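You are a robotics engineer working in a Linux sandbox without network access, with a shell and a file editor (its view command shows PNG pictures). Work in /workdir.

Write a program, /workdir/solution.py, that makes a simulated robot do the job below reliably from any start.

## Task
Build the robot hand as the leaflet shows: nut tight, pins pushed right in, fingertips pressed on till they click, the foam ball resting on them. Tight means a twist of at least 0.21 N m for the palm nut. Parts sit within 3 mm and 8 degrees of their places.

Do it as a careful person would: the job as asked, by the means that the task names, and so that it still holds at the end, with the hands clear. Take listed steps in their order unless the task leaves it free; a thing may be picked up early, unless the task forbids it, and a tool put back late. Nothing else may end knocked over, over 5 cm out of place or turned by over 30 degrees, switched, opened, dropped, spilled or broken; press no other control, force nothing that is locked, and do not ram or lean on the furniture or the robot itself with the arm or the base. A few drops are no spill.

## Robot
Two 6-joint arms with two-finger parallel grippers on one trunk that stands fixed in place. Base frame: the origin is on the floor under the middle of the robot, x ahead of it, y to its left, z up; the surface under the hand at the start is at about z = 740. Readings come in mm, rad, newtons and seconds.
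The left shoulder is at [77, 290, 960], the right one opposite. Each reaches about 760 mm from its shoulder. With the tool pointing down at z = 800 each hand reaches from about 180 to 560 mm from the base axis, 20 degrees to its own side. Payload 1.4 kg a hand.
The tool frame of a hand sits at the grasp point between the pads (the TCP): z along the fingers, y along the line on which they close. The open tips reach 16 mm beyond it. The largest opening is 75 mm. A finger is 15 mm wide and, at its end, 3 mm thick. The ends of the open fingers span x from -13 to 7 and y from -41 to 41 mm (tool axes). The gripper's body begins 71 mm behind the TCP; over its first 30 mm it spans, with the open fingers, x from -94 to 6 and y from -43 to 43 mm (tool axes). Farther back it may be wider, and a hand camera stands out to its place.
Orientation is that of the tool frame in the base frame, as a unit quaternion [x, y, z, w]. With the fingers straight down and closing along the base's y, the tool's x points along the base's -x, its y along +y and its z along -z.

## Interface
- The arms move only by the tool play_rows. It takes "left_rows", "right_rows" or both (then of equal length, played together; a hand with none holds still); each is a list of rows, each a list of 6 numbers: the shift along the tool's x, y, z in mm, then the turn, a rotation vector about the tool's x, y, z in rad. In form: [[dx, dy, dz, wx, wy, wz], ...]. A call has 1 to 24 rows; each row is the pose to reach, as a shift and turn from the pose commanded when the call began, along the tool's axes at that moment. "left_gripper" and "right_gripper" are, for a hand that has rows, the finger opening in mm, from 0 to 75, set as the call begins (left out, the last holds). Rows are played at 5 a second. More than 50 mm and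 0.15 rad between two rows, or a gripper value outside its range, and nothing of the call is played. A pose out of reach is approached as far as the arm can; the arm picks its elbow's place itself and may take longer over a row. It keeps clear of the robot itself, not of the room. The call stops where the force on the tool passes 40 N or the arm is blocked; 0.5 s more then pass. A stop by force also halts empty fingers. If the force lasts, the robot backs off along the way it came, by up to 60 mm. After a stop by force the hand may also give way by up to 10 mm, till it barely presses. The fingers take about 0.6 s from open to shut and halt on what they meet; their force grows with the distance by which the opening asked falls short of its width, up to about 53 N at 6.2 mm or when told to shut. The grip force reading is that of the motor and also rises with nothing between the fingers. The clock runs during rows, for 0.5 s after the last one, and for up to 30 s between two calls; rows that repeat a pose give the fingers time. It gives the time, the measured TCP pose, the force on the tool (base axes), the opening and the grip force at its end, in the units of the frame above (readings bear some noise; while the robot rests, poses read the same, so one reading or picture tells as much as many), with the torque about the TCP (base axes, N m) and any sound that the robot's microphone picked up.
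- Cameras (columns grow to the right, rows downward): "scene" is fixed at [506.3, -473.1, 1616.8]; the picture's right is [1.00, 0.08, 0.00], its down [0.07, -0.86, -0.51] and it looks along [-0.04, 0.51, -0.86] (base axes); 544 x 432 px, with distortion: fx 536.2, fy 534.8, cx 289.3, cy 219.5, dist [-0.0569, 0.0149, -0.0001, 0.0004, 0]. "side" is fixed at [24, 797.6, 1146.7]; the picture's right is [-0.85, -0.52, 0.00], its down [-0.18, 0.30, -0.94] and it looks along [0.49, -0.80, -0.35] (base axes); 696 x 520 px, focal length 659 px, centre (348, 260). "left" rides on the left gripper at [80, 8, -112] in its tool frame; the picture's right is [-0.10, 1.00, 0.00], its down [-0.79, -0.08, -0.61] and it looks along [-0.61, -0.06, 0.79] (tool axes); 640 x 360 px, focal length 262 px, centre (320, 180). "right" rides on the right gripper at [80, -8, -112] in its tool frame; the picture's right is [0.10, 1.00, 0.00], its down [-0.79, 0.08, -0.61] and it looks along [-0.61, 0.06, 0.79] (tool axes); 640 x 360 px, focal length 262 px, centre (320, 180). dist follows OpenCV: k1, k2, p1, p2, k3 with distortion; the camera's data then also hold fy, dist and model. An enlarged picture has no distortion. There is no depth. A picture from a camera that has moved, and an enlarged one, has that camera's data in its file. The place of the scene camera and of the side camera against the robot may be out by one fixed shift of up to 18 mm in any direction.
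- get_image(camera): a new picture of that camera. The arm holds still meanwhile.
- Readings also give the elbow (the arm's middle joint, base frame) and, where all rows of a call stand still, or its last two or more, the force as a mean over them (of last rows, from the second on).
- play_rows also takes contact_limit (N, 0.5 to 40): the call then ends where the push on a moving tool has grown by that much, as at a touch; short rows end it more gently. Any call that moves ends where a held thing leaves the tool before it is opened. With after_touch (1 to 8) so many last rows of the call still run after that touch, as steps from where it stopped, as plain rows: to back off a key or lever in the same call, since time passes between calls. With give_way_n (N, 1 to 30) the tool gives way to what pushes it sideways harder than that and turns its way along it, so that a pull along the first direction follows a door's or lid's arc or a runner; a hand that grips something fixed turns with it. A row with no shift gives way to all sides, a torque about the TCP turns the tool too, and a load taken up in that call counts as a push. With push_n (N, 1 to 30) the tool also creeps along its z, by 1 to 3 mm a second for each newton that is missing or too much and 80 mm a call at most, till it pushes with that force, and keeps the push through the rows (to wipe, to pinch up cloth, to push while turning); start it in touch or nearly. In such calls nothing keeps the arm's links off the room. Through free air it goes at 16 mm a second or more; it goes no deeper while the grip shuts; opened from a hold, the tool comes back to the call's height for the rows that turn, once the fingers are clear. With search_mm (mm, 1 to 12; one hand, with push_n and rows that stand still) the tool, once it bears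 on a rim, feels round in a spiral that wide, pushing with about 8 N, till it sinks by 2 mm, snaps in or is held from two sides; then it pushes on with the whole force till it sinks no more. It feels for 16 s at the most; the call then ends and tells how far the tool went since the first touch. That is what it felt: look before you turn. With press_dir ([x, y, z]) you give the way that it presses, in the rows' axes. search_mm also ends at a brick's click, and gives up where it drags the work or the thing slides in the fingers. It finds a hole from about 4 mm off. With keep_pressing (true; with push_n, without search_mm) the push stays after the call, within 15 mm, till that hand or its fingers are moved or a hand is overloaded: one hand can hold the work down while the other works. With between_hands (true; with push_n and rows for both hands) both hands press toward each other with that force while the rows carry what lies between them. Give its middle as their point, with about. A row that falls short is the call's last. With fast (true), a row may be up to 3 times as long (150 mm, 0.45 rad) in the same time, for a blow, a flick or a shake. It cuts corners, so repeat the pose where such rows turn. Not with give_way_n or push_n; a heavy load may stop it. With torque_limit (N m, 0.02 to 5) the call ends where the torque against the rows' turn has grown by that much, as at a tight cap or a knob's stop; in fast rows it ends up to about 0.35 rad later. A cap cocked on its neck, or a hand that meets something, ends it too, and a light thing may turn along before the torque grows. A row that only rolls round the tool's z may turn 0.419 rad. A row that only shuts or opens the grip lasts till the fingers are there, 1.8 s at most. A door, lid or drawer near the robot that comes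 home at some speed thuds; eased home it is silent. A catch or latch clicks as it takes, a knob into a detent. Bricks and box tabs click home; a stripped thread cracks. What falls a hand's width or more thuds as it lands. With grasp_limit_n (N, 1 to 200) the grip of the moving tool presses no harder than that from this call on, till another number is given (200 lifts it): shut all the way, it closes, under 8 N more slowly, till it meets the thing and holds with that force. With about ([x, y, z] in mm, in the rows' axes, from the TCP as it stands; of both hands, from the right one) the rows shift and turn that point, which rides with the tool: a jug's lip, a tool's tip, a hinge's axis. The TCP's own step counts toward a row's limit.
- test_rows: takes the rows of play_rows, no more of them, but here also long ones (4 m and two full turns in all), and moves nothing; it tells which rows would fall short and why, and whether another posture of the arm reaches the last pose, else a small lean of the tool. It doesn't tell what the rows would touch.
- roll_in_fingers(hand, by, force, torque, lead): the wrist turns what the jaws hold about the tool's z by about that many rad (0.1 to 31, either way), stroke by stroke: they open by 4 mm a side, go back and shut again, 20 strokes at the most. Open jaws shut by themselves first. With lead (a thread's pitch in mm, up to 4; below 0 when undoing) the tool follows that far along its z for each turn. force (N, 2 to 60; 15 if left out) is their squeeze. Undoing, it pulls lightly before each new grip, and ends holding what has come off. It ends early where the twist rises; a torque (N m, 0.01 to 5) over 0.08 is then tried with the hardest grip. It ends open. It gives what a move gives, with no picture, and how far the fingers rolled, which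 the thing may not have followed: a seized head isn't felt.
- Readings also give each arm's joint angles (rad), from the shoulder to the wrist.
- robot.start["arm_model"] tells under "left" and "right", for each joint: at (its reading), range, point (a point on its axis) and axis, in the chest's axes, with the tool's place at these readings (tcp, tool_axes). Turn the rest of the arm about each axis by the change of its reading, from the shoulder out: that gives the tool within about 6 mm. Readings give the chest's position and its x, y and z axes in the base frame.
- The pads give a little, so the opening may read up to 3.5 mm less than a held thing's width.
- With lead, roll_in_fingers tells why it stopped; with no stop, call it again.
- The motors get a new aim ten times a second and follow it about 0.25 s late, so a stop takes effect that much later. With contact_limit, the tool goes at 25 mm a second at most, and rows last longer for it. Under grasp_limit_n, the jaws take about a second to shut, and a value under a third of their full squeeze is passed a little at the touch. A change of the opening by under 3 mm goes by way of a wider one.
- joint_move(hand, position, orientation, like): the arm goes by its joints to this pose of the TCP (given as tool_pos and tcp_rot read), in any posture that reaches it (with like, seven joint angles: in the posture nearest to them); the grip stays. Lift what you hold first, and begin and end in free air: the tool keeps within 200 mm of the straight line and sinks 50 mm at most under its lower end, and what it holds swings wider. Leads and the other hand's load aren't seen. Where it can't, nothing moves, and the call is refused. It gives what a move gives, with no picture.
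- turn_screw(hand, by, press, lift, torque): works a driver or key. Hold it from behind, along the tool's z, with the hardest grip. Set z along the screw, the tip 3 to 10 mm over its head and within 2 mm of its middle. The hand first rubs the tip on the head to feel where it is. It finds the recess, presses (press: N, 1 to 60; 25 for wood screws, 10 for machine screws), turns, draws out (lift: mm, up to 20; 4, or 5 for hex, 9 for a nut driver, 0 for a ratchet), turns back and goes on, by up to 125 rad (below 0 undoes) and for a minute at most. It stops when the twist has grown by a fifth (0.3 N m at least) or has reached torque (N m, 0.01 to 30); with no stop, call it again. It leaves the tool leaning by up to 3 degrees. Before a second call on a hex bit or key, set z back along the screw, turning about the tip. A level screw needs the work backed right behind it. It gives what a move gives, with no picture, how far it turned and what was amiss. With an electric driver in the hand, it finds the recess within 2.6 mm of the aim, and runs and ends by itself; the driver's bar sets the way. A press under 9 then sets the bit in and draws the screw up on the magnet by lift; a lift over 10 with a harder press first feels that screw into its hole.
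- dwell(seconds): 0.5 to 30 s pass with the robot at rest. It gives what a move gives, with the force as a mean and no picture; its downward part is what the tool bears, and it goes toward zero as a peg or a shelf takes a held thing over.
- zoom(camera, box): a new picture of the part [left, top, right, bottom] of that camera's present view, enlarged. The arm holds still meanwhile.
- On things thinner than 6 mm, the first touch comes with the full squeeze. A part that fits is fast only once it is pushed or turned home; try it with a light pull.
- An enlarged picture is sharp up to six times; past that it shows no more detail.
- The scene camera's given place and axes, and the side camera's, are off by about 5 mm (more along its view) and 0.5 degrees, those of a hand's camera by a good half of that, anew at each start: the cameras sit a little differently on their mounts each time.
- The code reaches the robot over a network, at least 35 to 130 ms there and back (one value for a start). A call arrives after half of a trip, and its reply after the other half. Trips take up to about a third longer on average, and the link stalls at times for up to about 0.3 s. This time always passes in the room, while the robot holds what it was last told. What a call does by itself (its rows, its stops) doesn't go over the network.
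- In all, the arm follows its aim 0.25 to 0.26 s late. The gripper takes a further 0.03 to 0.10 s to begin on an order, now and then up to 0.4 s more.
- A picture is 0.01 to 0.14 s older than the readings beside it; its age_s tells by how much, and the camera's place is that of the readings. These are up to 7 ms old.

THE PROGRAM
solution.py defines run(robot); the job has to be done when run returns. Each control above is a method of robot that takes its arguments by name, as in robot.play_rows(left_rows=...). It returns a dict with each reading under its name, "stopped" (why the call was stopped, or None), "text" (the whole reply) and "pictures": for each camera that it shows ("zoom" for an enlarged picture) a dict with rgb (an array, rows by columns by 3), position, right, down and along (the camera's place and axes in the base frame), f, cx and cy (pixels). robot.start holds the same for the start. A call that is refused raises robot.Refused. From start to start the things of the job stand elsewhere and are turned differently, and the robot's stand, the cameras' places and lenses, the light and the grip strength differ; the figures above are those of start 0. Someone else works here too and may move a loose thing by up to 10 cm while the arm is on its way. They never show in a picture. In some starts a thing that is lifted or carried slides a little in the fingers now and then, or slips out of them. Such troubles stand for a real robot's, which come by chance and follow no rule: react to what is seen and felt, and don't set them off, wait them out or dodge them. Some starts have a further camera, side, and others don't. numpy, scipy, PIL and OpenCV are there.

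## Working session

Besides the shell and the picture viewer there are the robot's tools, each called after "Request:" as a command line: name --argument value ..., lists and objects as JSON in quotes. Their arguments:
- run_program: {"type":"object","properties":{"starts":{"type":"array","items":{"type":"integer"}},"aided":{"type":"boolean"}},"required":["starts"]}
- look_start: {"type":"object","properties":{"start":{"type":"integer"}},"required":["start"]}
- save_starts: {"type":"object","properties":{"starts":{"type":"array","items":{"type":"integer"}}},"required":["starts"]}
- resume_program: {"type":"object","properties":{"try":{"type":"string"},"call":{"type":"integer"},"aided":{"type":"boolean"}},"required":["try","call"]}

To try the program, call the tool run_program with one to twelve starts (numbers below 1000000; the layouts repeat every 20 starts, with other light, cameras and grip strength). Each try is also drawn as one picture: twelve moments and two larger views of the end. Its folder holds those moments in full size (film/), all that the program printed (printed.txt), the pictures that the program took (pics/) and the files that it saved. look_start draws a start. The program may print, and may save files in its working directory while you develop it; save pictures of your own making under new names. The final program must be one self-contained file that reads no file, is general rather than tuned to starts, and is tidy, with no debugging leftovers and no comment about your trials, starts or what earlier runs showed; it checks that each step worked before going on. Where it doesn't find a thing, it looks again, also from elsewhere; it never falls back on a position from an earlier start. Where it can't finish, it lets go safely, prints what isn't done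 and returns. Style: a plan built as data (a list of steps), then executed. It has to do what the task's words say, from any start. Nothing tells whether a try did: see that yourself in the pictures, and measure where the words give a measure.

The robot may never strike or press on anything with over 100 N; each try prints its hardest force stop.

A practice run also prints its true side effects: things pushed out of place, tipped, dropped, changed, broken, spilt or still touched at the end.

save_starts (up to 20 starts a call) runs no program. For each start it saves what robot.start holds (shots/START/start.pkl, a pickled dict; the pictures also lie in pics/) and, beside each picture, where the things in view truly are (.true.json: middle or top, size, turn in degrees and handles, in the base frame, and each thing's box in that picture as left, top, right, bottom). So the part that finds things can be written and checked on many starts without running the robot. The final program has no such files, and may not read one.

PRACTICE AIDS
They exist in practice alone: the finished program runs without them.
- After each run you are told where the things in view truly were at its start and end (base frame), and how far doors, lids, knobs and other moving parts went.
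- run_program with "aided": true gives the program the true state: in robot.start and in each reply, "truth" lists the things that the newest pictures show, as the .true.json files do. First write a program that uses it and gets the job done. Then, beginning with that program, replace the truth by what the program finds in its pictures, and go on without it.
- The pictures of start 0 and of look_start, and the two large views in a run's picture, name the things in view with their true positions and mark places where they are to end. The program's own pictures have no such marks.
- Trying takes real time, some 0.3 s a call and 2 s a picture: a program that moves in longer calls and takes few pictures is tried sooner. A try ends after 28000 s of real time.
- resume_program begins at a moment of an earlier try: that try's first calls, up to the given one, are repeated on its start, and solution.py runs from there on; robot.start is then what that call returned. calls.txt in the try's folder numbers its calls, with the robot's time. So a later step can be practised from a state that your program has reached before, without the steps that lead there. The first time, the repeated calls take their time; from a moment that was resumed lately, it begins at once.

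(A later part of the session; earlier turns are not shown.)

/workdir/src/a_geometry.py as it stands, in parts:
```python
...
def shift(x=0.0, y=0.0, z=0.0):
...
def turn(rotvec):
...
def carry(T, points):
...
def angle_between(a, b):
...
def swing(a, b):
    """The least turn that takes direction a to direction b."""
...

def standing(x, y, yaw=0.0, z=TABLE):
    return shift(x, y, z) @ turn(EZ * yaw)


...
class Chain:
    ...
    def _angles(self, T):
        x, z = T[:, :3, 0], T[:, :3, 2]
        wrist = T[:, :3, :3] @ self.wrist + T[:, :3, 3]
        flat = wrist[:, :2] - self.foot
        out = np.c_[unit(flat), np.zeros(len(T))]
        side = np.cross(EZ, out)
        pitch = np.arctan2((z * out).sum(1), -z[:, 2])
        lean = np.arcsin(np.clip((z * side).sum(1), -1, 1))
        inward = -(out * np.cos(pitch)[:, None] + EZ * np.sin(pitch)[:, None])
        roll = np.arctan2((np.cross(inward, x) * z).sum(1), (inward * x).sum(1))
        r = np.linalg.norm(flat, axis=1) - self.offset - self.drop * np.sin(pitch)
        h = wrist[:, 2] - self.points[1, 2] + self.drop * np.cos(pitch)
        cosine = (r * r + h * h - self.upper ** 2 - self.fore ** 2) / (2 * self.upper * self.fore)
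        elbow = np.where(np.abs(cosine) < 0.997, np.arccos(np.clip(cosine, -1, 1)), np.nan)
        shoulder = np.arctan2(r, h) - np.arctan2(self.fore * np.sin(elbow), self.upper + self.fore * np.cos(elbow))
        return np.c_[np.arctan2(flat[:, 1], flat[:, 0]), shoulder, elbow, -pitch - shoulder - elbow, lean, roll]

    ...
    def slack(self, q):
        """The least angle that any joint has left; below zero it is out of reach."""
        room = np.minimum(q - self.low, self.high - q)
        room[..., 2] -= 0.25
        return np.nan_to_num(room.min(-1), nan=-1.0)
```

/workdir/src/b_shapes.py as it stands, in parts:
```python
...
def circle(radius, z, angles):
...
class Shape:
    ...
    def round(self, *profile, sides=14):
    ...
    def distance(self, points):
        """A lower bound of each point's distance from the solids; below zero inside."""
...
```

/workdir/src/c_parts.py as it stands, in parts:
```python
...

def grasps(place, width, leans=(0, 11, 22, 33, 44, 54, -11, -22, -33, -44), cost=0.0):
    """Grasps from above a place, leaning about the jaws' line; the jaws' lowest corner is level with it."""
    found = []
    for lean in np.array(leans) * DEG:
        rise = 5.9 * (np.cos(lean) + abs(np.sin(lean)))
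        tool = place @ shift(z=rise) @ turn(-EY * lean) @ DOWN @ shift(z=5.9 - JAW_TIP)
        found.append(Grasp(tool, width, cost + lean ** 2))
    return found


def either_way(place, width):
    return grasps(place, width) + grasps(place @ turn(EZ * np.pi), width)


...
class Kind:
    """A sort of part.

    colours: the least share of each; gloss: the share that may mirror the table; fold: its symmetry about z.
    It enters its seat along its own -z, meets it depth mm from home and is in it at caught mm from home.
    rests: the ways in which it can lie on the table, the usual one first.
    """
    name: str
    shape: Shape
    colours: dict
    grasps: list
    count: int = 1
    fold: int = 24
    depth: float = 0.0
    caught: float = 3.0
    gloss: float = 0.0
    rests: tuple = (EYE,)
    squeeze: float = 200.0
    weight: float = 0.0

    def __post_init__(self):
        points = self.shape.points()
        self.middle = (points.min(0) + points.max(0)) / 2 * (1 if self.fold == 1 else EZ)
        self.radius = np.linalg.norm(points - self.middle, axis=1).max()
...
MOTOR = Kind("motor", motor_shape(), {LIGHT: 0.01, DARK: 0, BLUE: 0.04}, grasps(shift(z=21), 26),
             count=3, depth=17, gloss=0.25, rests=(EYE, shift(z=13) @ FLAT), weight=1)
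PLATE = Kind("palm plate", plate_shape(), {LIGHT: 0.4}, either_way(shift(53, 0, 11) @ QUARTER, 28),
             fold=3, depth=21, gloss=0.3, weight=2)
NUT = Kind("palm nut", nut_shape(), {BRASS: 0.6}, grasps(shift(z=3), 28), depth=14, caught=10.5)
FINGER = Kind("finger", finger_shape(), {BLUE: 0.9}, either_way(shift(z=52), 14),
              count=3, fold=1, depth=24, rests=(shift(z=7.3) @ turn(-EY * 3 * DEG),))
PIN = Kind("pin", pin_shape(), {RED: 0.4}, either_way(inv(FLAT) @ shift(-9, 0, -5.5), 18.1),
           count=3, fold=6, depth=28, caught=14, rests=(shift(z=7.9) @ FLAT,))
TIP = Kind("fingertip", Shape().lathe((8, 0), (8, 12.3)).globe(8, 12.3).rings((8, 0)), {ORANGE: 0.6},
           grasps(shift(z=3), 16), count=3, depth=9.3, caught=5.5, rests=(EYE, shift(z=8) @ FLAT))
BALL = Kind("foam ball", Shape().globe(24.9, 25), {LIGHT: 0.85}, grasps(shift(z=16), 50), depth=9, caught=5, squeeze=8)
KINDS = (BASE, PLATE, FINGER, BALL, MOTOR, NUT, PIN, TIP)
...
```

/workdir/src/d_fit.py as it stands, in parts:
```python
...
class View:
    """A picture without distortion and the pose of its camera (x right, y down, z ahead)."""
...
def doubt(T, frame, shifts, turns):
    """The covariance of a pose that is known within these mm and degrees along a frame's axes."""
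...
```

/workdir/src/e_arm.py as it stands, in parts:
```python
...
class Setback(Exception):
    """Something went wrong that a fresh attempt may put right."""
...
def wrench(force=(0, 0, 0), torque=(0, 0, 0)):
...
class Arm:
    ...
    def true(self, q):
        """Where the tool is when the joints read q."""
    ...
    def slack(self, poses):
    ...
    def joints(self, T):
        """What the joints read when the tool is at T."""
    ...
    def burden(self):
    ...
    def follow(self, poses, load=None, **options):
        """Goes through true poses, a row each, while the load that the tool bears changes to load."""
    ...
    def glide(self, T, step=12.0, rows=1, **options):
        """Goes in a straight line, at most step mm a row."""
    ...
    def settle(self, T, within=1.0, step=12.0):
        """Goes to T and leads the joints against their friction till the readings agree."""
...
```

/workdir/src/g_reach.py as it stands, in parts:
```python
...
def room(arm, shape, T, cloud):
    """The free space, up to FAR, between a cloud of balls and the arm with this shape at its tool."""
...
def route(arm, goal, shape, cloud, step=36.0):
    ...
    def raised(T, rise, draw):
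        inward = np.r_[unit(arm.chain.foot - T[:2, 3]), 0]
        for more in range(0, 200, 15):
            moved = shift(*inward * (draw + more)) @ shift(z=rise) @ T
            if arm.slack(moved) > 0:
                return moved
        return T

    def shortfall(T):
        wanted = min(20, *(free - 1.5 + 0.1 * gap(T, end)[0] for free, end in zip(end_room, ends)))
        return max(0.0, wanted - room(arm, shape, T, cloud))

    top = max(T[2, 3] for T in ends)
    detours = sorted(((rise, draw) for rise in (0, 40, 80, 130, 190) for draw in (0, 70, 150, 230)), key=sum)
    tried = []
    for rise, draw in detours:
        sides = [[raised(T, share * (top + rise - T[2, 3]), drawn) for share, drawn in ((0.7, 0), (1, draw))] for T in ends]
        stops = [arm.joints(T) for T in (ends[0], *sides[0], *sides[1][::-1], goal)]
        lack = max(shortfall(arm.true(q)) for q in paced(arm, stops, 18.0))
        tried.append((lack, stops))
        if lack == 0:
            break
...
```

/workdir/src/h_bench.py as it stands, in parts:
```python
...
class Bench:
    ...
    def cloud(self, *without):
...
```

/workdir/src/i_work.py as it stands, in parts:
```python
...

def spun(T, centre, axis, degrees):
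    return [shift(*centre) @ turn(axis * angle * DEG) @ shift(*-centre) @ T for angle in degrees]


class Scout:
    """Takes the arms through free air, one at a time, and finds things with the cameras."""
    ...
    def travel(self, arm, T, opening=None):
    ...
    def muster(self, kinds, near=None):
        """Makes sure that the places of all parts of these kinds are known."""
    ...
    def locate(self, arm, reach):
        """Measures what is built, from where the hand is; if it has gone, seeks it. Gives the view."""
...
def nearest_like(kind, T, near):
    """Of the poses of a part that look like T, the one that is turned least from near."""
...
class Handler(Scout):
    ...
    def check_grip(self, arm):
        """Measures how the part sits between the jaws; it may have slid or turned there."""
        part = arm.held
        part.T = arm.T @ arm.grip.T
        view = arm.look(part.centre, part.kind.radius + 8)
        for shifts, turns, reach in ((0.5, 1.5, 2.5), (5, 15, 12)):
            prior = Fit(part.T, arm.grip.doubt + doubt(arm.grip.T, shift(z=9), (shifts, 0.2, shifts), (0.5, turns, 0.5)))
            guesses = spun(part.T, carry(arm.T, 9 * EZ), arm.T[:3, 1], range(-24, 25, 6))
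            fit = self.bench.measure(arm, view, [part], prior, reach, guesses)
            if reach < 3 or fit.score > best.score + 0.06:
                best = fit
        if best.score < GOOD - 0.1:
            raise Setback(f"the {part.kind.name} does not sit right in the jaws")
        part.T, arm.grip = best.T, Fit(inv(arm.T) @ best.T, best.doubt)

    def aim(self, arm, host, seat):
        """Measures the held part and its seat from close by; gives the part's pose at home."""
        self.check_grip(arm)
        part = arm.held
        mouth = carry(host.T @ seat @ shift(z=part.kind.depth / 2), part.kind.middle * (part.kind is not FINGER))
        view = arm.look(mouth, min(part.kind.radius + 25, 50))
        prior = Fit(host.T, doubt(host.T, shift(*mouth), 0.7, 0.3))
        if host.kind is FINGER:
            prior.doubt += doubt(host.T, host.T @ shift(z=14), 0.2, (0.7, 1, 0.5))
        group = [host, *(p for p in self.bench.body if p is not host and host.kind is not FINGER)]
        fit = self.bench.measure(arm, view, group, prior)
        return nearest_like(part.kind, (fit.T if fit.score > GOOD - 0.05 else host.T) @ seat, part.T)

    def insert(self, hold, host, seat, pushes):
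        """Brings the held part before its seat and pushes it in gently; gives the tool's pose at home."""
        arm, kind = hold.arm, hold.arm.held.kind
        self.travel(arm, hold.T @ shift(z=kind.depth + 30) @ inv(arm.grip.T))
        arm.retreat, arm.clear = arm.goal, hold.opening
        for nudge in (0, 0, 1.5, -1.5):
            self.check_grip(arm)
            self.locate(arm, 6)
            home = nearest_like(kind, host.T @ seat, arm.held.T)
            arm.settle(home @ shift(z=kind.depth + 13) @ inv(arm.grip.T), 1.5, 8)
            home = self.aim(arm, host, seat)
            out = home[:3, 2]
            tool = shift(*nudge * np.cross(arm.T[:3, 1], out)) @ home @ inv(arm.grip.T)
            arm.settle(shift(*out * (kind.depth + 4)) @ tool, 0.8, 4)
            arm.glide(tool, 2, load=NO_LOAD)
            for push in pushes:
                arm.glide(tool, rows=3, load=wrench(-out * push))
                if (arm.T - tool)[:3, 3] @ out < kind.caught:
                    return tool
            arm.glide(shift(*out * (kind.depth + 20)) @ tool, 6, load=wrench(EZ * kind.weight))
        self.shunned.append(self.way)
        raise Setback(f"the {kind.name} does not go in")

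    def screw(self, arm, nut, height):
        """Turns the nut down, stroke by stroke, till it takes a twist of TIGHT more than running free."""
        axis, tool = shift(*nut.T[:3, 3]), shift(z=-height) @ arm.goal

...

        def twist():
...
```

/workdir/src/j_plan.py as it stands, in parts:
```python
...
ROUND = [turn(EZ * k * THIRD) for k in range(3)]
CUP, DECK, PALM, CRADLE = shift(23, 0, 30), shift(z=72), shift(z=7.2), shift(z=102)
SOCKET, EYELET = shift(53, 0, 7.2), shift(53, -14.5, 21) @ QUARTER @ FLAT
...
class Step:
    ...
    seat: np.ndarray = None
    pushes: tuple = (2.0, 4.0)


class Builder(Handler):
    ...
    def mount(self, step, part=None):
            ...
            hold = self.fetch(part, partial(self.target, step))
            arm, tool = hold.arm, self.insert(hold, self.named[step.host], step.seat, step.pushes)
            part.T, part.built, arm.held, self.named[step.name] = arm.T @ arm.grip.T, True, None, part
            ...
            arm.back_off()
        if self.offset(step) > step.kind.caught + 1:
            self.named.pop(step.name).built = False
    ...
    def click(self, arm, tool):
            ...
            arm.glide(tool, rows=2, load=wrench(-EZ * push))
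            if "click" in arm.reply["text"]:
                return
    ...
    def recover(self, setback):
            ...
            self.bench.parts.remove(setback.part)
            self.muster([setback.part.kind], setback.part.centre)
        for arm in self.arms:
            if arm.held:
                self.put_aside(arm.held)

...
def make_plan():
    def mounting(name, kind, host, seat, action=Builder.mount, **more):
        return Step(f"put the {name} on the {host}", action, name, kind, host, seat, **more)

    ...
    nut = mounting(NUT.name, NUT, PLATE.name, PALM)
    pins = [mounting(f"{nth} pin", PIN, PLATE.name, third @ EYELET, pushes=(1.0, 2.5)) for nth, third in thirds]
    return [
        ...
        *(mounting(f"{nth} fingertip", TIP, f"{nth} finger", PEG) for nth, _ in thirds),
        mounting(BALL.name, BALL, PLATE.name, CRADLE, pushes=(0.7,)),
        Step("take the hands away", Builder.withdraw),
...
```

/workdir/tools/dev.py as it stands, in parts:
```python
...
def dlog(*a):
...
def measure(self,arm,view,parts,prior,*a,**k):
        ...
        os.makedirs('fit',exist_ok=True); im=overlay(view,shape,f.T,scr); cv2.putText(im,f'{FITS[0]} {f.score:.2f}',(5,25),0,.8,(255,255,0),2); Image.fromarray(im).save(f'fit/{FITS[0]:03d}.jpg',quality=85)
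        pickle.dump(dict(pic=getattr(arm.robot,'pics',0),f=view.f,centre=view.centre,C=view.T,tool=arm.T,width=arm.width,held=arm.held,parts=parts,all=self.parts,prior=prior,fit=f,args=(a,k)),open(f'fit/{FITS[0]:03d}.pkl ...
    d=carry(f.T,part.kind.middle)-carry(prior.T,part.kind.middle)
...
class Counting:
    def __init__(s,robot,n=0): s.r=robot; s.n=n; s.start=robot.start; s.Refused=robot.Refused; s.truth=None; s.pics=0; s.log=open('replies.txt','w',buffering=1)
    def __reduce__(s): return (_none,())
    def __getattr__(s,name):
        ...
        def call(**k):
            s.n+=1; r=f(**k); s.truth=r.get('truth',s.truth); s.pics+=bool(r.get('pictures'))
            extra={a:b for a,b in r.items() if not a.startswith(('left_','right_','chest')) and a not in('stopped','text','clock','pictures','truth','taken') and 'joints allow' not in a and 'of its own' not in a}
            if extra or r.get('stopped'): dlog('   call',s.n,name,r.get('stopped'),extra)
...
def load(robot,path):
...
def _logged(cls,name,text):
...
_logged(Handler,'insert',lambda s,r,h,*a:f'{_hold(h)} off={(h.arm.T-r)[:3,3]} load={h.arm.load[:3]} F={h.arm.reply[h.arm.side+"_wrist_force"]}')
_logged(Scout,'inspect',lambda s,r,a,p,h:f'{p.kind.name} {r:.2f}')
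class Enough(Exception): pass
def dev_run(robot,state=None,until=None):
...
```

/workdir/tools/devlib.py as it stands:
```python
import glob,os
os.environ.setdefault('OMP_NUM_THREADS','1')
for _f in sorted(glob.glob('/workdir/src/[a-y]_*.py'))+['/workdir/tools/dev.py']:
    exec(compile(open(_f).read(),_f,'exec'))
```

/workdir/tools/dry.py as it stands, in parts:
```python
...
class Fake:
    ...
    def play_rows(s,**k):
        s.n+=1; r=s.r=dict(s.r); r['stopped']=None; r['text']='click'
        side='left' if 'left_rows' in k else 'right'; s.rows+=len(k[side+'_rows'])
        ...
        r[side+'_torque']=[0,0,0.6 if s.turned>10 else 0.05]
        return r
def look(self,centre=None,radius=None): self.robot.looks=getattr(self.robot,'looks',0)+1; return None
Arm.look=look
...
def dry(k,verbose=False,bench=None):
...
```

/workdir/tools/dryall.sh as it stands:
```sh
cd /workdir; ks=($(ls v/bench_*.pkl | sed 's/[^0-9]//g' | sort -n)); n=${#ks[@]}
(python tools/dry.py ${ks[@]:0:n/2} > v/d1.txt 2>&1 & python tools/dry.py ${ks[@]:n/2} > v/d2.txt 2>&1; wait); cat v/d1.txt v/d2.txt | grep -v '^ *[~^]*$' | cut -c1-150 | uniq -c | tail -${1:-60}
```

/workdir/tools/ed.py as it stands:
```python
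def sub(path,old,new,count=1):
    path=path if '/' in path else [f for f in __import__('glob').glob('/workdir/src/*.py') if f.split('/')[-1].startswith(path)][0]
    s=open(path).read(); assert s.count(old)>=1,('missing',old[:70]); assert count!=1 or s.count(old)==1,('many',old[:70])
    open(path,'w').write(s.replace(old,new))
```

```bash
cd /workdir && python - <<'E'
import sys; sys.path.insert(0,'tools')
from ed import sub
sub('a_','np.where(np.abs(cosine) < 0.997, np.arccos(np.clip(cosine, -1, 1)), np.nan)','np.where(np.abs(cosine) < 1.04, np.arccos(np.clip(cosine, -1, 0.997)), np.nan)')
sub('a_','room[..., 2] -= 0.25','room[..., 2] -= 0.48')
sub('c_','''def grasps(place, width, leans=(0, 11, 22, 33, 44, 54, -11, -22, -33, -44), cost=0.0):''','''def grasps(place, width, leans=(0, 11, 22, 33, 44, 54, -11, -22, -33, -44), dislike=1.0):''')
sub('c_','cost + lean ** 2))','lean ** 2 * (dislike if lean > 0 else 1)))')
sub('c_','''def either_way(place, width):
    return grasps(place, width) + grasps(place @ turn(EZ * np.pi), width)''','''def either_way(place, width, **more):
    return grasps(place, width, **more) + grasps(place @ turn(EZ * np.pi), width, **more)''')
sub('c_','''    It enters its seat along its own -z, meets it depth mm from home and is in it at caught mm from home.
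''','''    It enters its seat along its own -z and meets it depth mm from home.
    stages: how far from home it is aimed on its way in, and how far from home it may then still be.
''')
sub('c_','    caught: float = 3.0\n','    stages: tuple = ()\n    pushes: tuple = (2.0, 4.0)\n')
sub('c_','count=3, depth=17,','count=3, depth=17, stages=((12, 13), (0, 3)),')
sub('c_','fold=3, depth=21,','fold=3, depth=21, stages=((15, 17), (0, 3)),')
sub('c_','depth=14, caught=10.5','depth=13, stages=((4, 9.5),)')
sub('c_','count=3, fold=1, depth=24, rests','count=3, fold=1, depth=24, stages=((19, 20), (0, 3)), rests')
sub('c_','''18.1),
           count=3, fold=6, depth=28, caught=14,''','''18.1, dislike=4), count=3, fold=6,
           depth=28, stages=((24, 24.5), (15, 17), (1, 9)), pushes=(1.2, 2.5),''')
sub('c_','depth=9.3, caught=5.5','depth=9.3, stages=((4, 6),)')
sub('c_','depth=9, caught=5, squeeze=8)','\n            depth=9, stages=((0, 5),), pushes=(0.7,), squeeze=8)')
sub('j_','shift(z=72), shift(z=7.2),','shift(z=72), shift(z=8),')
sub('j_','    pushes: tuple = (2.0, 4.0)\n','')
sub('j_',', step.seat, step.pushes)',', step.seat)')
sub('j_','step.kind.caught + 1','step.kind.stages[-1][1] + 1')
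sub('j_',', action=Builder.mount, **more):',', action=Builder.mount):')
sub('j_','host, seat, **more)','host, seat)')
sub('j_',', pushes=(1.0, 2.5))',')')
sub('j_',', pushes=(0.7,))',')')
sub('j_','"click" in arm.reply["text"]','"click" in arm.reply.get("heard", "")')
sub('tools/dry.py',"r['text']='click'","r['text']=r['heard']='click'")
s=open('src/i_work.py').read()
a=s.index('        for shifts, turns, reach in ((0.5'); b=s.index('        if best.score < GOOD - 0.1')
s=s[:a]+'''
        def measured(shifts, turns, *search):
            prior = Fit(part.T, arm.grip.doubt + doubt(arm.grip.T, shift(z=9), (shifts, 0.3, shifts), (0.5, turns, 0.5)))
            return self.bench.measure(arm, view, [part], prior, *search)

        best = measured(0.7, 1.5)
        if best.score < 0.62:
            slid = measured(5, 15, 12, spun(part.T, carry(arm.T, 9 * EZ), arm.T[:3, 1], range(-24, 25, 6)))
            best = slid if slid.score > best.score + 0.1 else best
'''+s[b:]
a=s.index('    def insert('); b=s.index('    def screw(')
s=s[:a]+'''    def press(self, arm, tool, out, aim, least):
        """Pushes the held part on by one stage, feeling round if it catches; tells whether it got there."""
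        goal, across = shift(*out * aim) @ tool, swing(EZ, out)
        arm.glide(goal, 2, load=NO_LOAD)
        spiral = circle(1, 0, np.arange(20)) * 3.5 * np.sin(np.linspace(0, np.pi, 20))[:, None]
        for push, offsets in product(arm.held.kind.pushes, (np.zeros((2, 3)), spiral)):
            arm.follow([shift(*offset) @ goal for offset in carry(across, offsets)], wrench(-out * push))
            if (arm.T - tool)[:3, 3] @ out < least:
                return True
        return False

    def insert(self, hold, host, seat):
        """Brings the held part before its seat and pushes it in gently; gives the tool's pose at home."""
        arm, part = hold.arm, hold.arm.held
        kind = part.kind
        self.travel(arm, hold.T @ shift(z=kind.depth + 30) @ inv(arm.grip.T))
        arm.retreat, arm.clear = arm.goal, hold.opening
        for nudge in (0, 1.2, -1.2):
            self.check_grip(arm)
            self.locate(arm, 6)
            home = nearest_like(kind, host.T @ seat, part.T)
            arm.settle(home @ shift(z=kind.depth + 13) @ inv(arm.grip.T), 1.5, 8)
            home = self.aim(arm, host, seat)
            out = home[:3, 2]
            tool = shift(*nudge * np.cross(arm.T[:3, 1], out)) @ home @ inv(arm.grip.T)
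            arm.settle(shift(*out * (kind.depth + 4)) @ tool, 0.8, 4)
            if all(self.press(arm, tool, out, *stage) for stage in kind.stages):
                self.check_grip(arm)
                if (inv(home) @ part.T)[2, 3] < kind.stages[-1][1] + 1 and angle_between(part.T[:3, 2], out) < 10 * DEG:
                    return tool
            arm.glide(shift(*out * (kind.depth + 25)) @ tool, 4, load=arm.burden())
        self.shunned.append(self.way)
        raise Setback(f"the {kind.name} does not go in")

'''+s[b:]
open('src/i_work.py','w').write(s)
sub('tools/dev.py',"s.log=open('replies.txt','w',buffering=1)","s.log=open('replies.txt','w',buffering=1); s.rec=open('replies.pkl','wb',buffering=0); pickle.dump(robot.start,s.rec)")
sub('tools/dev.py',"            return r\n        return call","            pickle.dump((name,k,{**r,'pictures':{c:{**p,'rgb':cv2.imencode('.png',np.uint8(p['rgb']))[1]} for c,p in r.get('pictures',{}).items()}}),s.rec)\n            return r\n        return call")
sub('tools/dev.py',"dict(pic=getattr(arm.robot,'pics',0),","dict(call=arm.robot.n,")
sub('tools/dev.py',"and 'joints allow' not in a","and 'stop' not in a and 'joints allow' not in a")
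sub('tools/dev.py',"_logged(Scout,","_logged(Handler,'press',lambda s,r,a,tool,out,aim,least:f'c{a.robot.n} aim {aim} {r} at {(a.T-tool)[:3,3]@out:.1f} side={np.cross(out,np.cross((a.T-tool)[:3,3],out))} push {np.linalg.norm(a.load):.1f} F={a.reply[a.side+\"_wrist_force\"]}')\n_logged(Scout,")
E
cat > tools/replay.py <<'E'
"""replays a run offline from its recorded replies: replay.py RUN [STATE]"""
import sys; sys.path.insert(0,'/workdir/tools')
import devlib
from devlib import *
def records(run):
    f=open(f'/workdir/runs/{run}/replies.pkl','rb'); out=[pickle.load(f)]
    first=int(open(f'/workdir/runs/{run}/replies.txt').readline().split()[0][1:]); rec={}
    while True:
        try: rec[first+len(rec)]=pickle.load(f)
        except EOFError: return out[0],rec
def decode(r): return {**r,'pictures':{c:{**p,'rgb':cv2.imdecode(p['rgb'],1)} for c,p in r['pictures'].items()}}
class Replay:
    class Refused(Exception): pass
    def __init__(s,run,n=0): s.start,s.rec=records(run); s.n=n
    def __getattr__(s,name):
        def call(**k):
            s.n+=1
            if s.n not in s.rec or s.rec[s.n][0]!=name: print('diverged at',s.n,name); raise Enough
            return decode(s.rec[s.n][2])
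        return call
def fit_record(run,i,rec=None):
    d=pickle.load(open(f'/workdir/runs/{run}/fit/{i:03d}.pkl','rb')); rec=rec or records(run)[1]
    d['view']=View(next(iter(decode(rec[d['call']][2])['pictures'].values())),d['C']); return d
if __name__=='__main__':
    os.makedirs('/workdir/v/rp',exist_ok=True); os.chdir('/workdir/v/rp'); run=sys.argv[1]; n=int(sys.argv[2]) if sys.argv[2:] else 0
    dev_run(Replay(run,n),f'{run}/state_{n}.pkl' if n else None)
E
cat > solution.py <<'E'
import sys; sys.path.insert(0,'/workdir/tools')
from devlib import *
def run(robot): dev_run(robot,'017_start0/state_471.pkl')
E
```

```text
(no output)
```

Request:
resume_program --try "017_start0" --call 471

```text
start 0: the program ran to its end; ended at 840 s after 24 calls; force stops 0; side effects: none; picture: runs/018_start0/film.png
truly, at the start (base frame, mm): wrist base middle [560.0, 70.0, 787.0], turned -113.0 degrees; palm plate middle [326.0, 248.0, 755.0], turned 83.0 degrees; finger motor middle [504.0, 244.0, 764.0], turned 129.0 degrees; robot finger middle [526.0, -141.0, 795.0], turned 10.0 degrees; knuckle pin middle [338.0, 3.0, 748.0], turned -55.0 degrees; finger motor middle [309.0, 103.0, 764.0], turned -2.0 degrees; robot finger middle [536.0, -200.0, 795.0], turned 10.0 degrees; knuckle pin middle [290.0, -61.0, 748.0], turned -111.0 degrees; finger motor middle [538.0, 376.0, 764.0], turned -88.0 degrees; robot finger middle [546.0, -259.0, 795.0], turned 10.0 degrees; knuckle pin middle [314.0, -139.0, 748.0], turned -114.0 degrees; small foam ball middle [291.0, -276.0, 765.0], turned -91.0 degrees; fingertip middle [536.0, -41.0, 750.0], turned 130.0 degrees; fingertip middle [442.0, -119.0, 750.0], turned 89.0 degrees; fingertip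 middle [328.0, -187.0, 750.0], turned -76.0 degrees; palm nut middle [418.0, 434.0, 747.0], turned 75.0 degrees
truly, at the end (base frame, mm): wrist base middle [328.0, -16.0, 787.0], turned -164.0 degrees; palm plate middle [317.0, -13.0, 827.0], turned 76.0 degrees; finger motor middle [334.0, -37.0, 794.0], turned 83.0 degrees; robot finger middle [357.0, 15.0, 867.0], turned 46.0 degrees; knuckle pin middle [394.0, -167.0, 748.0], turned -60.0 degrees; finger motor middle [344.0, 0.0, 794.0], turned -47.0 degrees; robot finger middle [339.0, -57.0, 867.0], turned -74.0 degrees; knuckle pin middle [289.0, 110.0, 748.0], turned -150.0 degrees; finger motor middle [305.0, -10.0, 794.0], turned -112.0 degrees; robot finger middle [286.0, -5.0, 867.0], turned 166.0 degrees; knuckle pin middle [314.0, -139.0, 748.0], turned -114.0 degrees; small foam ball middle [291.0, -276.0, 765.0], turned -91.0 degrees; fingertip middle [536.0, -41.0, 750.0], turned 130.0 degrees; fingertip middle [442.0, -119.0, 750.0], turned 89.0 degrees; fingertip middle [328.0, -187.0, 750.0], turned -76.0 degrees; palm nut middle [328.0, -16.0, 827.0], turned -18.0 degrees
put the first pin on the palm plate: no clear way for the right arm
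put the first pin on the palm plate: no clear way for the right arm
put the first pin on the palm plate: no clear way for the right arm
put the first pin on the palm plate: no clear way for the right arm
put the first pin on the palm plate: no clear way for the right arm
put the first pin on the palm plate: no clear way for the right arm
put the first pin on the palm plate: no clear way for the right arm
FAILED at put the first pin on the palm plate
```

```bash
cd /workdir; grep -v "^  fit" runs/018_start0/dev.txt | cut -c1-150 | head -5; cat > tools/t2.py <<'E'
from replay import *
os.makedirs('/workdir/v/rp',exist_ok=True); os.chdir('/workdir/v/rp')
_route=devlib.route
def explain(arm,goal,shape,cloud):
    print('ends',arm.goal[:3,3],goal[:3,3],arm.joints(arm.goal).round(2).tolist(),arm.joints(goal).round(2).tolist(),[room(arm,shape,T,cloud) for T in (arm.goal,goal)])
    _p=devlib.paced
    def paced(arm,stops,step):
        r=_p(arm,stops,step); rm=[room(arm,shape,arm.true(q),cloud) for q in r]; i=np.argmin(rm); T=arm.true(r[i]); d=shape.distance(carry(inv(T),cloud[:,:3]))-cloud[:,3]
        print(i,len(r),round(float(rm[i])),round(float(d.min())),T[:3,3],cloud[d.argmin()],carry(inv(T),cloud[d.argmin(),:3]),np.round(rm[-8:])); return r
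    devlib.paced=paced
    try: _route(arm,goal,shape,cloud)
    finally: sys.exit()
def route(*a):
    try: return _route(*a)
    except Setback: explain(*a)
devlib.route=route
if __name__=='__main__': dev_run(Replay('018_start0',471),'017_start0/state_471.pkl')
E
cd tools; python t2.py
```

```text
  pick pin l lean 0 open 38 cost 0.00 w=17.0 at [407.9 117.6]
  put_down l lean 0 open 38 cost 0.01 at [284.  119.3] yaw -60
!!! setback no clear way for the right arm route < fly < travel < reach_for < pick < g < fetch < mount < work
!!! setback no clear way for the right arm route < fly < travel < reach_for < pick < g < fetch < mount < work
!!! setback no clear way for the right arm route < fly < travel < reach_for < pick < g < fetch < mount < work
ends [ 101.7 -536.3 1030. ] [278.6 127.3 822.3] [-1.39, -0.29, 1.89, 1.14, 1.59, 0.06] [1.15, 1.06, 0.83, 1.26, 1.56, -0.89] [30.0, np.float64(17.375534057617188)]
46 76 -6 -6 [389.   25.2 871.5] [341.7  20.8 900.7   0. ] [ -0.4  46.2 -31.3] [30. 30. 30. 30. 29. 22. 17. 17.]
48 84 -5 -5 [396.4  16.9 879.1] [351.9  14.1 899.4   0. ] [ -0.   43.5 -22.5] [30. 30. 30. 30. 28. 22. 17. 17.]
4 77 -5 -5 [  93.3 -469.1 1030.8] [  60.  -300.  1029.1   56. ] [157.1   1.4 -70.7] [30. 30. 30. 30. 29. 22. 17. 17.]
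51 95 -3 -3 [395.8  20.4 881.7] [353.5  15.7 898.1   0. ] [  1.8  41.7 -18.6] [30. 30. 30. 30. 28. 22. 17. 17.]
49 85 -3 -3 [389.   17.8 887.3] [344.5  12.1 903.4   0. ] [  2.3  44.  -18.3] [30. 30. 30. 30. 28. 22. 17. 17.]
55 67 -5 -5 [395.   16.9 874.8] [349.   16.9 899.4   0. ] [ -3.2  44.7 -26.8] [24. 30. 27. 22. 19. 17. 16. 17.]
4 79 -8 -8 [  90.1 -462.8 1039.3] [  60.  -300.  1029.1   56. ] [154.4  -1.4 -60.7] [30. 30. 30. 30. 29. 22. 17. 17.]
51 95 -5 -5 [395.8  15.7 875.2] [350.4  12.5 900.8   0. ] [  0.1  44.2 -27.8] [30. 30. 30. 30. 28. 22. 17. 17.]
48 84 -5 -5 [397.   14.1 875.8] [350.4  12.5 900.8   0. ] [ -1.2  45.3 -27.2] [30. 30. 30. 30. 28. 22. 17. 17.]
45 57 -5 -5 [394.8  17.2 874.6] [349.   16.9 899.4   0. ] [ -2.9  44.5 -26.9] [23. 30. 27. 22. 19. 17. 16. 17.]
55 67 -5 -5 [395.   16.9 874.8] [349.   16.9 899.4   0. ] [ -3.2  44.7 -26.8] [24. 30. 27. 22. 19. 17. 16. 17.]
46 76 -6 -6 [389.   25.2 871.5] [341.7  20.8 900.7   0. ] [ -0.4  46.2 -31.3] [30. 30. 30. 30. 29. 22. 17. 17.]
51 95 -5 -5 [395.8  15.7 875.2] [350.4  12.5 900.8   0. ] [  0.1  44.2 -27.8] [30. 30. 30. 30. 28. 22. 17. 17.]
45 57 -5 -5 [394.8  17.2 874.6] [349.   16.9 899.4   0. ] [ -2.9  44.5 -26.9] [23. 30. 27. 22. 19. 17. 16. 17.]
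48 84 -5 -5 [397.   14.1 875.8] [350.4  12.5 900.8   0. ] [ -1.2  45.3 -27.2] [30. 30. 30. 30. 28. 22. 17. 17.]
55 67 -5 -5 [395.   16.9 874.8] [349.   16.9 899.4   0. ] [ -3.2  44.7 -26.8] [24. 30. 27. 22. 19. 17. 16. 17.]
51 95 -5 -5 [395.8  15.7 875.2] [350.4  12.5 900.8   0. ] [  0.1  44.2 -27.8] [30. 30. 30. 30. 28. 22. 17. 17.]
45 57 -5 -5 [394.8  17.2 874.6] [349.   16.9 899.4   0. ] [ -2.9  44.5 -26.9] [23. 30. 27. 22. 19. 17. 16. 17.]
55 67 -5 -5 [395.   16.9 874.8] [349.   16.9 899.4   0. ] [ -3.2  44.7 -26.8] [24. 30. 27. 22. 19. 17. 16. 17.]
45 57 -5 -5 [394.8  17.2 874.6] [349.   16.9 899.4   0. ] [ -2.9  44.5 -26.9] [23. 30. 27. 22. 19. 17. 16. 17.]
```

```bash
cd /workdir && python - <<'E'
import sys; sys.path.insert(0,'tools')
from ed import sub
sub('g_','''        for more in range(0, 200, 15):
            moved = shift(*inward * (draw + more)) @ shift(z=rise) @ T
            if arm.slack(moved) > 0:
                return moved
        return T
''','''        moved = shift(*inward * min(draw, max(np.linalg.norm(arm.chain.foot - T[:2, 3]) - 250, 0)) + EZ * rise) @ T
        leaning = spun(moved, moved[:3, 3], np.cross(EZ, inward), range(0, 70, 4))
        return next((M for M in leaning if arm.slack(M) > min(0, arm.slack(T) - 0.01)), T)
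''')
sub('g_','for draw in (0, 70, 150, 230))','for draw in (0, -60, 70, 150))')
sub('g_','key=sum)','key=lambda d: np.abs(d).sum())')
sub('g_','detours = sorted(((rise, draw) for rise in (0, 40, 80, 130, 190) for draw in (0, -60, 70, 150)),','detours = sorted(product((0, 40, 80, 130, 190), (0, -60, 70, 150)),')
sub('i_','''def spun(T, centre, axis, degrees):
    return [shift(*centre) @ turn(axis * angle * DEG) @ shift(*-centre) @ T for angle in degrees]


''','')
sub('a_','''def standing(''','''def spun(T, centre, axis, degrees):
    return [shift(*centre) @ turn(axis * angle * DEG) @ shift(*-centre) @ T for angle in degrees]


def standing(''')
sub('i_','''        self.shunned.append(self.way)
''','')
sub('j_','''            self.muster([setback.part.kind], setback.part.centre)
''','''            self.muster([setback.part.kind], setback.part.centre)
        else:
            self.shunned.append(self.way)
''')
sub('tools/dev.py','class Enough','''_route=route
def route(arm,goal,shape,cloud,*a):
    p=_route(arm,goal,shape,cloud,*a); rm=[room(arm,shape,arm.true(q),cloud) for q in p]
    if min(rm)<min(8,rm[0]-2,rm[-1]-2): dlog('   tight route',np.round(rm).astype(int).tolist())
    return p
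class Enough''')
E
bash tools/dryall.sh; grep -c "tight route" v/dry_*.txt | tr '\n' ' '
```

```text
      1 0 left 0 calls 397 looks 147 t 755 cpu 41
      1 stand the wrist base within reach: no way to put the motor aside
      1 1 left 23 calls 0 looks 0 t 0 cpu 3
      1     put_aside < set_base < work
      1 2 left 0 calls 395 looks 149 t 765 cpu 34
      1 3 left 0 calls 393 looks 149 t 753 cpu 29
      1    lag (np.float64(72.78507759071542), np.float64(0.23341144053428847))
      1    lag (np.float64(73.2935680548063), np.float64(0.22863438720894833))
      1 5 left 0 calls 396 looks 147 t 734 cpu 25
      1 put the second pin on the palm plate: no grasp takes the pin to its place
      1 6 left 9 calls 234 looks 87 t 435 cpu 23
      1     fetch < mount < work
      1 put the second finger on the palm plate: no grasp takes the finger to its place
      1 7 left 13 calls 150 looks 57 t 263 cpu 15
      1     fetch < mount < mount_finger < work
      1 8 left 0 calls 418 looks 153 t 773 cpu 34
      1 10 left 0 calls 396 looks 152 t 739 cpu 34
      1 11 left 0 calls 402 looks 150 t 750 cpu 30
v/dry_0.txt:0 v/dry_1.txt:0 v/dry_10.txt:0 v/dry_11.txt:0 v/dry_2.txt:1 v/dry_3.txt:0 v/dry_5.txt:0 v/dry_6.txt:0 v/dry_7.txt:0 v/dry_8.txt:0 
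```

Request:
resume_program --try "017_start0" --call 471

```text
start 0: the program ran to its end; ended at 1175 s after 265 calls; force stops 0; side effects: none; picture: runs/019_start0/film.png
truly, at the start (base frame, mm): wrist base middle [560.0, 70.0, 787.0], turned -113.0 degrees; palm plate middle [326.0, 248.0, 755.0], turned 83.0 degrees; finger motor middle [504.0, 244.0, 764.0], turned 129.0 degrees; robot finger middle [526.0, -141.0, 795.0], turned 10.0 degrees; knuckle pin middle [338.0, 3.0, 748.0], turned -55.0 degrees; finger motor middle [309.0, 103.0, 764.0], turned -2.0 degrees; robot finger middle [536.0, -200.0, 795.0], turned 10.0 degrees; knuckle pin middle [290.0, -61.0, 748.0], turned -111.0 degrees; finger motor middle [538.0, 376.0, 764.0], turned -88.0 degrees; robot finger middle [546.0, -259.0, 795.0], turned 10.0 degrees; knuckle pin middle [314.0, -139.0, 748.0], turned -114.0 degrees; small foam ball middle [291.0, -276.0, 765.0], turned -91.0 degrees; fingertip middle [536.0, -41.0, 750.0], turned 130.0 degrees; fingertip middle [442.0, -119.0, 750.0], turned 89.0 degrees; fingertip middle [328.0, -187.0, 750.0], turned -76.0 degrees; palm nut middle [418.0, 434.0, 747.0], turned 75.0 degrees
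truly, at the end (base frame, mm): wrist base middle [328.0, -16.0, 787.0], turned -164.0 degrees; palm plate middle [317.0, -13.0, 827.0], turned 76.0 degrees; finger motor middle [334.0, -37.0, 794.0], turned 82.0 degrees; robot finger middle [357.0, 15.0, 867.0], turned 46.0 degrees; finger motor middle [344.0, 1.0, 794.0], turned -47.0 degrees; robot finger middle [339.0, -58.0, 867.0], turned -74.0 degrees; knuckle pin middle [417.0, 94.0, 748.0], turned -55.0 degrees; finger motor middle [305.0, -10.0, 794.0], turned -112.0 degrees; robot finger middle [286.0, -5.0, 867.0], turned 166.0 degrees; knuckle pin middle [314.0, -139.0, 748.0], turned -114.0 degrees; small foam ball middle [291.0, -276.0, 765.0], turned -91.0 degrees; fingertip middle [536.0, -41.0, 750.0], turned 130.0 degrees; fingertip middle [442.0, -119.0, 750.0], turned 89.0 degrees; fingertip middle [328.0, -187.0, 750.0], turned -76.0 degrees; palm nut middle [328.0, -16.0, 827.0], turned -18.0 degrees
put the first pin on the palm plate: the pin does not sit right in the jaws
put the second pin on the palm plate: the pin is not where it was
put the second pin on the palm plate: the pin does not sit right in the jaws
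put the second pin on the palm plate: the pin does not sit right in the jaws
put the second pin on the palm plate: no grasp takes the pin to its place
put the second pin on the palm plate: the pin does not sit right in the jaws
put the second pin on the palm plate: the left arm stopped in row 13 (left hand): the held thing left the tool; the commanded pose is now the measured one
put the second pin on the palm plate: no grasp takes the pin to its place
FAILED at put the second pin on the palm plate
```

```bash
cd /workdir; grep -v "^  fit.* pin s=0.[0-4]" runs/019_start0/dev.txt | cut -c1-135 | awk '{k=$3$6; if($1!="fit" || c[k]++<2) print}' | head -90
```

```text
  fit 1 c475 t=786 l pin s=0.75 n=191 d=[-0.7  0.4 -2.2] r=[-0.3 -0.6  0.2] z=5.7 tilt=[-49.7  28.4]
  fit 2 c479 t=790 l pin s=0.68 n=166 d=[ 0.4 -0.2 -0.1] r=[-0.2  0.2 -0.4] z=5.6 tilt=[-49.5  28.8]
  pick pin l lean 0 open 38 cost 0.00 w=17.0 at [407.9 117.6]
  fit 3 c486 t=798 l pin* s=0.68 n=132 d=[ 0.3  0.1 -0.3] r=[1.7 0.9 0.1] z=75.5 tilt=[-29.7  49. ]
  put_down l lean 0 open 38 cost 0.01 at [284.  119.3] yaw -60
  fit 4 c498 t=822 r pin s=0.73 n=165 d=[-0.9  1.4 -1.5] r=[ 0.6 -0.1  0.4] z=6.4 tilt=[-29.   49.4]
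  fit 5 c501 t=825 r pin s=0.67 n=165 d=[-0.8  0.7  0.5] r=[0.2 0.1 0.2] z=7.0 tilt=[-29.1  49.3]
  pick pin r lean 0 open 38 cost 0.02 w=17.0 at [284.9 118. ]
  fit 6 c509 t=834 r pin* s=0.66 n=133 d=[ 0.8  1.3 -0.6] r=[ 0.5 -0.5 -0.1] z=91.8 tilt=[12.9 55.8]
  fit 7 c510 t=834 r wrist base+5 s=0.67 n=147 d=[ 1.9 -1.2 -0.2] r=[-0.3  0.2 -0.4] z=-0.2 tilt=[0.2 0.3]
  fit 8 c513 t=836 r pin* s=0.65 n=125 d=[ 0.9  0.6 -0.3] r=[ 0.1 -0.1  0.1] z=91.4 tilt=[14.  55.6]
  fit 9 c514 t=836 r palm plate+5 s=0.49 n=35 d=[-0.  -0.7  0.5] r=[ 0.2 -0.2  0.4] z=72.0 tilt=[0.  0.2]
  press c521 aim 24 True at 22.4 side=[-0.3  0.1 -1.1] push 1.2 F=[-0.1, 0.1, -2.6]
  press c523 aim 15 True at 14.3 side=[-1.1  0.3 -0.9] push 1.2 F=[1.5, 1.4, -2.6]
  press c525 aim 1 True at -0.6 side=[ 0.  -0.  -1.6] push 1.2 F=[1.3, 3.0, -0.9]
  fit 10 c526 t=853 r pin* s=0.00 n=0 d=[0. 0. 0.] r=[0. 0. 0.] z=91.3 tilt=[13.4 55.7]
  fit 11 c526 t=853 r pin* s=0.00 n=0 d=[0. 0. 0.] r=[0. 0. 0.] z=91.3 tilt=[13.4 55.7]
!!! setback the pin does not sit right in the jaws check_grip < insert < g < mount < work
  fit 12 c529 t=857 r pin* s=0.67 n=133 d=[0.8 0.6 0.1] r=[ 0.  -0.1 -0.1] z=76.4 tilt=[28.8 49.6]
  put_down r lean 0 open 38 cost 0.00 at [269.   98.3] yaw -120
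  fit 13 c538 t=872 r pin s=0.71 n=168 d=[ 1.7 -0.2 -0.6] r=[ 0.2 -0.8  0.6] z=7.2 tilt=[-49.3 -29.2]
  fit 14 c541 t=875 r pin s=0.70 n=166 d=[ 0.3 -0.2  0.3] r=[-0.1 -0.1 -0.2] z=7.5 tilt=[-49.4 -29. ]
  pick pin r lean 0 open 38 cost 0.00 w=17.2 at [ 387.1 -162.5]
  fit 15 c548 t=886 r pin* s=0.55 n=129 d=[-0.2  1.5 -0.5] r=[ 0.1 -1.2  1.5] z=74.9 tilt=[ 50.2 -27.5]
  fit 16 c548 t=886 r pin* s=0.50 n=125 d=[-0.6  1.5 -1.9] r=[-1.6 -4.1  1.4] z=73.9 tilt=[ 50.  -27.6]
  put_down r lean 0 open 38 cost 0.07 at [334.3 132. ] yaw 150
  fit 17 c559 t=911 l pin s=0.69 n=167 d=[7.3 7.4 0.8] r=[-0.1  0.2 -2.7] z=8.7 tilt=[ 48.2 -30.9]
  fit 18 c562 t=913 l pin s=0.71 n=192 d=[ 0.5  0.5 -0.6] r=[-0.   0.   0.1] z=8.1 tilt=[ 48.3 -30.8]
  pick pin l lean 22 open 38 cost 0.07 w=17.0 at [335.9 132.1]
  fit 19 c569 t=923 l pin* s=0.67 n=135 d=[ 0.6  0.  -0.1] r=[-0.   0.3  0.8] z=92.8 tilt=[12.5 55.9]
  fit 20 c570 t=923 l wrist base+5 s=0.67 n=270 d=[ 0.2  0.3 -0.4] r=[-0.2 -0.2  0.7] z=-0.4 tilt=[-0.2  0.2]
  fit 21 c573 t=926 l pin* s=0.67 n=134 d=[ 0.1 -0.5 -0.1] r=[-0.   0.3  0.4] z=91.4 tilt=[12.3 56. ]
  fit 22 c574 t=926 l palm plate+5 s=0.61 n=195 d=[-0.5 -0.8 -0. ] r=[-0.1 -0.  -0.2] z=71.3 tilt=[-0.2  0.3]
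  press c578 aim 24 True at 22.6 side=[ 0.5 -0.1  0.5] push 1.2 F=[0.3, -0.8, -0.9]
  press c580 aim 15 True at 13.2 side=[ 0.1 -0.   0.4] push 1.2 F=[-1.0, 0.6, -1.1]
  press c582 aim 1 True at 0.2 side=[ 0.4 -0.1  0.3] push 1.2 F=[0.1, 1.9, -0.2]
  fit 23 c583 t=937 l pin* s=0.75 n=41 d=[-0.2 -0.6 -0. ] r=[-0.2  0.3 -0.4] z=92.3 tilt=[13.8 55.6]
  insert l lean 22 open 38 cost 0.65 off=[ 0.4 -0.6  0.4] load=[-0.3 -1.2  0. ] F=[0.1, 1.9, -0.2]
  fit 24 c588 t=946 l wrist base+5 s=0.60 n=188 d=[-1.8  1.1  0.1] r=[ 0.1 -0.  -0.1] z=0.1 tilt=[-0.  -0.1]
  fit 25 c588 t=946 l pin s=0.83 n=148 d=[0.4 1.2 0.4] r=[-3.9  1.4 -0.7] z=92.8 tilt=[13.8 55.5]
  fit 26 c588 t=946 l pin s=0.83 n=148 d=[-0.  -0.7  0.5] r=[-3.9  1.4 -0.7] z=93.0 tilt=[13.9 55.4]
  inspect pin 1.34
=== saved after put the first pin on the palm plate t=946 cpu=8 588
  fit 41 c593 t=963 r wrist base+6 s=0.79 n=110 d=[-0.2 -0.8 -1.9] r=[-0.   0.3 -0.1] z=-1.9 tilt=[0.3 0. ]
  fit 42 c597 t=966 r wrist base+6 s=0.71 n=91 d=[-1.2  0.5 -2. ] r=[-0.   0.5 -0. ] z=-2.0 tilt=[0.5 0. ]
  fit 43 c606 t=985 r wrist base+5 s=0.57 n=193 d=[ 0.7 -1.5  0.4] r=[-0.   0.1 -0.5] z=0.4 tilt=[0.1 0. ]
  fit 44 c606 t=985 r pin s=0.70 n=134 d=[0.2 0.8 0.3] r=[ 0.5 -0.1 -0.1] z=93.6 tilt=[13.8 55.6]
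  fit 45 c606 t=985 r pin s=0.71 n=148 d=[-0.2 -1.1  0.2] r=[ 1.8 -0.4  0.3] z=93.6 tilt=[13.5 55.7]
  inspect pin 0.93
=== saved after push the first pin right in t=985 cpu=9 606
  fit 60 c611 t=1000 l pin s=0.72 n=165 d=[ 2.1 -0.7 -2.4] r=[ 0.4 -0.5 -0.2] z=5.6 tilt=[28.8 49.5]
!!! setback the pin is not where it was sight < reach_for < pick < g < fetch < mount < work
  fit 62 c624 t=1018 l pin s=0.63 n=191 d=[ 1.7  1.7 -2.9] r=[-0.5 -0.   0.4] z=4.9 tilt=[28.1 49.9]
  fit 63 c627 t=1021 l pin s=0.63 n=165 d=[-0.4  0.2 -0. ] r=[ 0.   0.4 -0.1] z=4.8 tilt=[28.3 49.8]
  pick pin l lean 0 open 38 cost 0.06 w=17.2 at [322.9 171.6]
  fit 64 c636 t=1037 l pin* s=0.47 n=137 d=[ 0.5  0.8 -0.2] r=[ 0.2 -1.3  2. ] z=96.9 tilt=[-54.1 -19. ]
  fit 65 c636 t=1037 l pin* s=0.48 n=137 d=[ 0.5  0.8 -0.1] r=[ 0.4 -1.7  2.1] z=96.9 tilt=[-54. -19.]
  fit 66 c637 t=1037 l wrist base+6 s=0.68 n=177 d=[ 1.4  0.1 -1.1] r=[-0.7 -0.3 -0.2] z=-1.1 tilt=[-0.3  0.7]
  fit 67 c639 t=1039 l pin* s=0.50 n=135 d=[ 0.7 -0.   0.1] r=[-0.  -0.7  0.4] z=93.6 tilt=[-54.7 -16.9]
  fit 68 c639 t=1039 l pin* s=0.50 n=135 d=[ 0.8 -0.   0.3] r=[-0.  -0.8  0.4] z=93.8 tilt=[-54.7 -17. ]
  fit 69 c640 t=1039 l palm plate+6 s=0.67 n=28 d=[1.7 0.4 0.6] r=[ 0.2  0.1 -0.1] z=71.2 tilt=[-0.1  0.5]
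  press c646 aim 24 True at 19.9 side=[-0.7  2.4 -1.5] push 1.2 F=[-1.0, 0.5, -0.3]
  press c648 aim 15 True at 11.0 side=[-0.6  2.2 -1.1] push 1.2 F=[0.9, -2.1, -0.3]
  press c650 aim 1 True at 1.2 side=[-0.6  2.1 -1.7] push 1.2 F=[-2.7, 0.7, -0.6]
  fit 70 c651 t=1052 l pin* s=0.00 n=0 d=[0. 0. 0.] r=[0. 0. 0.] z=91.1 tilt=[-55.1 -15.7]
  fit 71 c651 t=1052 l pin* s=0.00 n=0 d=[0. 0. 0.] r=[0. 0. 0.] z=91.1 tilt=[-55.1 -15.7]
!!! setback the pin does not sit right in the jaws check_grip < insert < g < mount < work
  fit 72 c655 t=1061 l pin* s=0.64 n=137 d=[0.4 1.2 0.6] r=[-0.5  0.4 -1.7] z=76.2 tilt=[ 48.9 -29.8]
  put_down l lean 0 open 38 cost 0.00 at [313.3 153. ] yaw 150
  fit 73 c664 t=1073 l pin s=0.72 n=191 d=[-5.   1.8 -0.7] r=[ 0.1 -0.1  0.5] z=7.2 tilt=[ 49.9 -28.2]
  fit 74 c667 t=1075 l pin s=0.64 n=191 d=[ 1.2  0.2 -0.4] r=[-0.3 -0.   0.2] z=6.9 tilt=[ 49.9 -28.1]
  pick pin l lean 11 open 38 cost 0.02 w=17.0 at [315.9 151.7]
  fit 75 c676 t=1089 l pin* s=0.49 n=135 d=[ 0.5  0.3 -0.9] r=[-0.2 -0.3  1.7] z=95.2 tilt=[-54.3 -18.3]
  fit 76 c676 t=1089 l pin* s=0.48 n=135 d=[ 0.3  0.3 -1.4] r=[-0.1 -0.7  1.8] z=94.6 tilt=[-54.3 -18.4]
  fit 77 c677 t=1089 l wrist base+6 s=0.70 n=293 d=[ 1.8 -0.4  0.5] r=[-0.3 -0.3  0.3] z=0.5 tilt=[-0.3  0.3]
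  fit 78 c679 t=1091 l pin* s=0.51 n=135 d=[ 0.8  0.2 -0.2] r=[-0.1 -0.7  0.7] z=93.0 tilt=[-54.5 -17.7]
  fit 79 c679 t=1091 l pin* s=0.51 n=135 d=[ 0.8  0.2 -0.2] r=[-0.1 -0.7  0.8] z=93.0 tilt=[-54.5 -17.8]
  fit 80 c680 t=1091 l palm plate+6 s=0.69 n=158 d=[0.8 1.2 0.4] r=[-0.1  0.   0.2] z=72.6 tilt=[-0.2  0.4]
  press c686 aim 24 True at 22.2 side=[-0.7  2.5 -1.7] push 1.2 F=[0.1, 0.5, -1.0]
  press c688 aim 15 True at 15.7 side=[-0.7  2.4 -1. ] push 1.2 F=[-1.3, -0.4, -2.6]
  press c690 aim 1 True at 1.9 side=[-0.6  2.1 -1.7] push 1.2 F=[0.0, 0.5, -1.3]
  fit 81 c691 t=1104 l pin* s=0.00 n=0 d=[0. 0. 0.] r=[0. 0. 0.] z=92.1 tilt=[-55. -16.]
  fit 82 c691 t=1104 l pin* s=0.00 n=0 d=[0. 0. 0.] r=[0. 0. 0.] z=92.1 tilt=[-55. -16.]
!!! setback the pin does not sit right in the jaws check_grip < insert < g < mount < work
  fit 83 c695 t=1113 l pin* s=0.68 n=136 d=[-0.1  0.3  0.4] r=[-0.8 -0.1 -2. ] z=76.5 tilt=[ 48.9 -29.9]
  put_down l lean 0 open 38 cost 0.00 at [397.3 111. ] yaw 150
!!! setback no grasp takes the pin to its place fetch < mount < work
  fit 84 c703 t=1126 l pin s=0.70 n=191 d=[-2.8  0.4 -1.9] r=[-0.3 -0.7  0.5] z=6.1 tilt=[ 49.9 -28.2]
  fit 85 c706 t=1128 l pin s=0.67 n=165 d=[ 0.  -0.4 -0.6] r=[-0.2  0.  -0.1] z=5.5 tilt=[ 49.8 -28.3]
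  pick pin l lean 0 open 38 cost 0.00 w=17.0 at [396.7 110.7]
```

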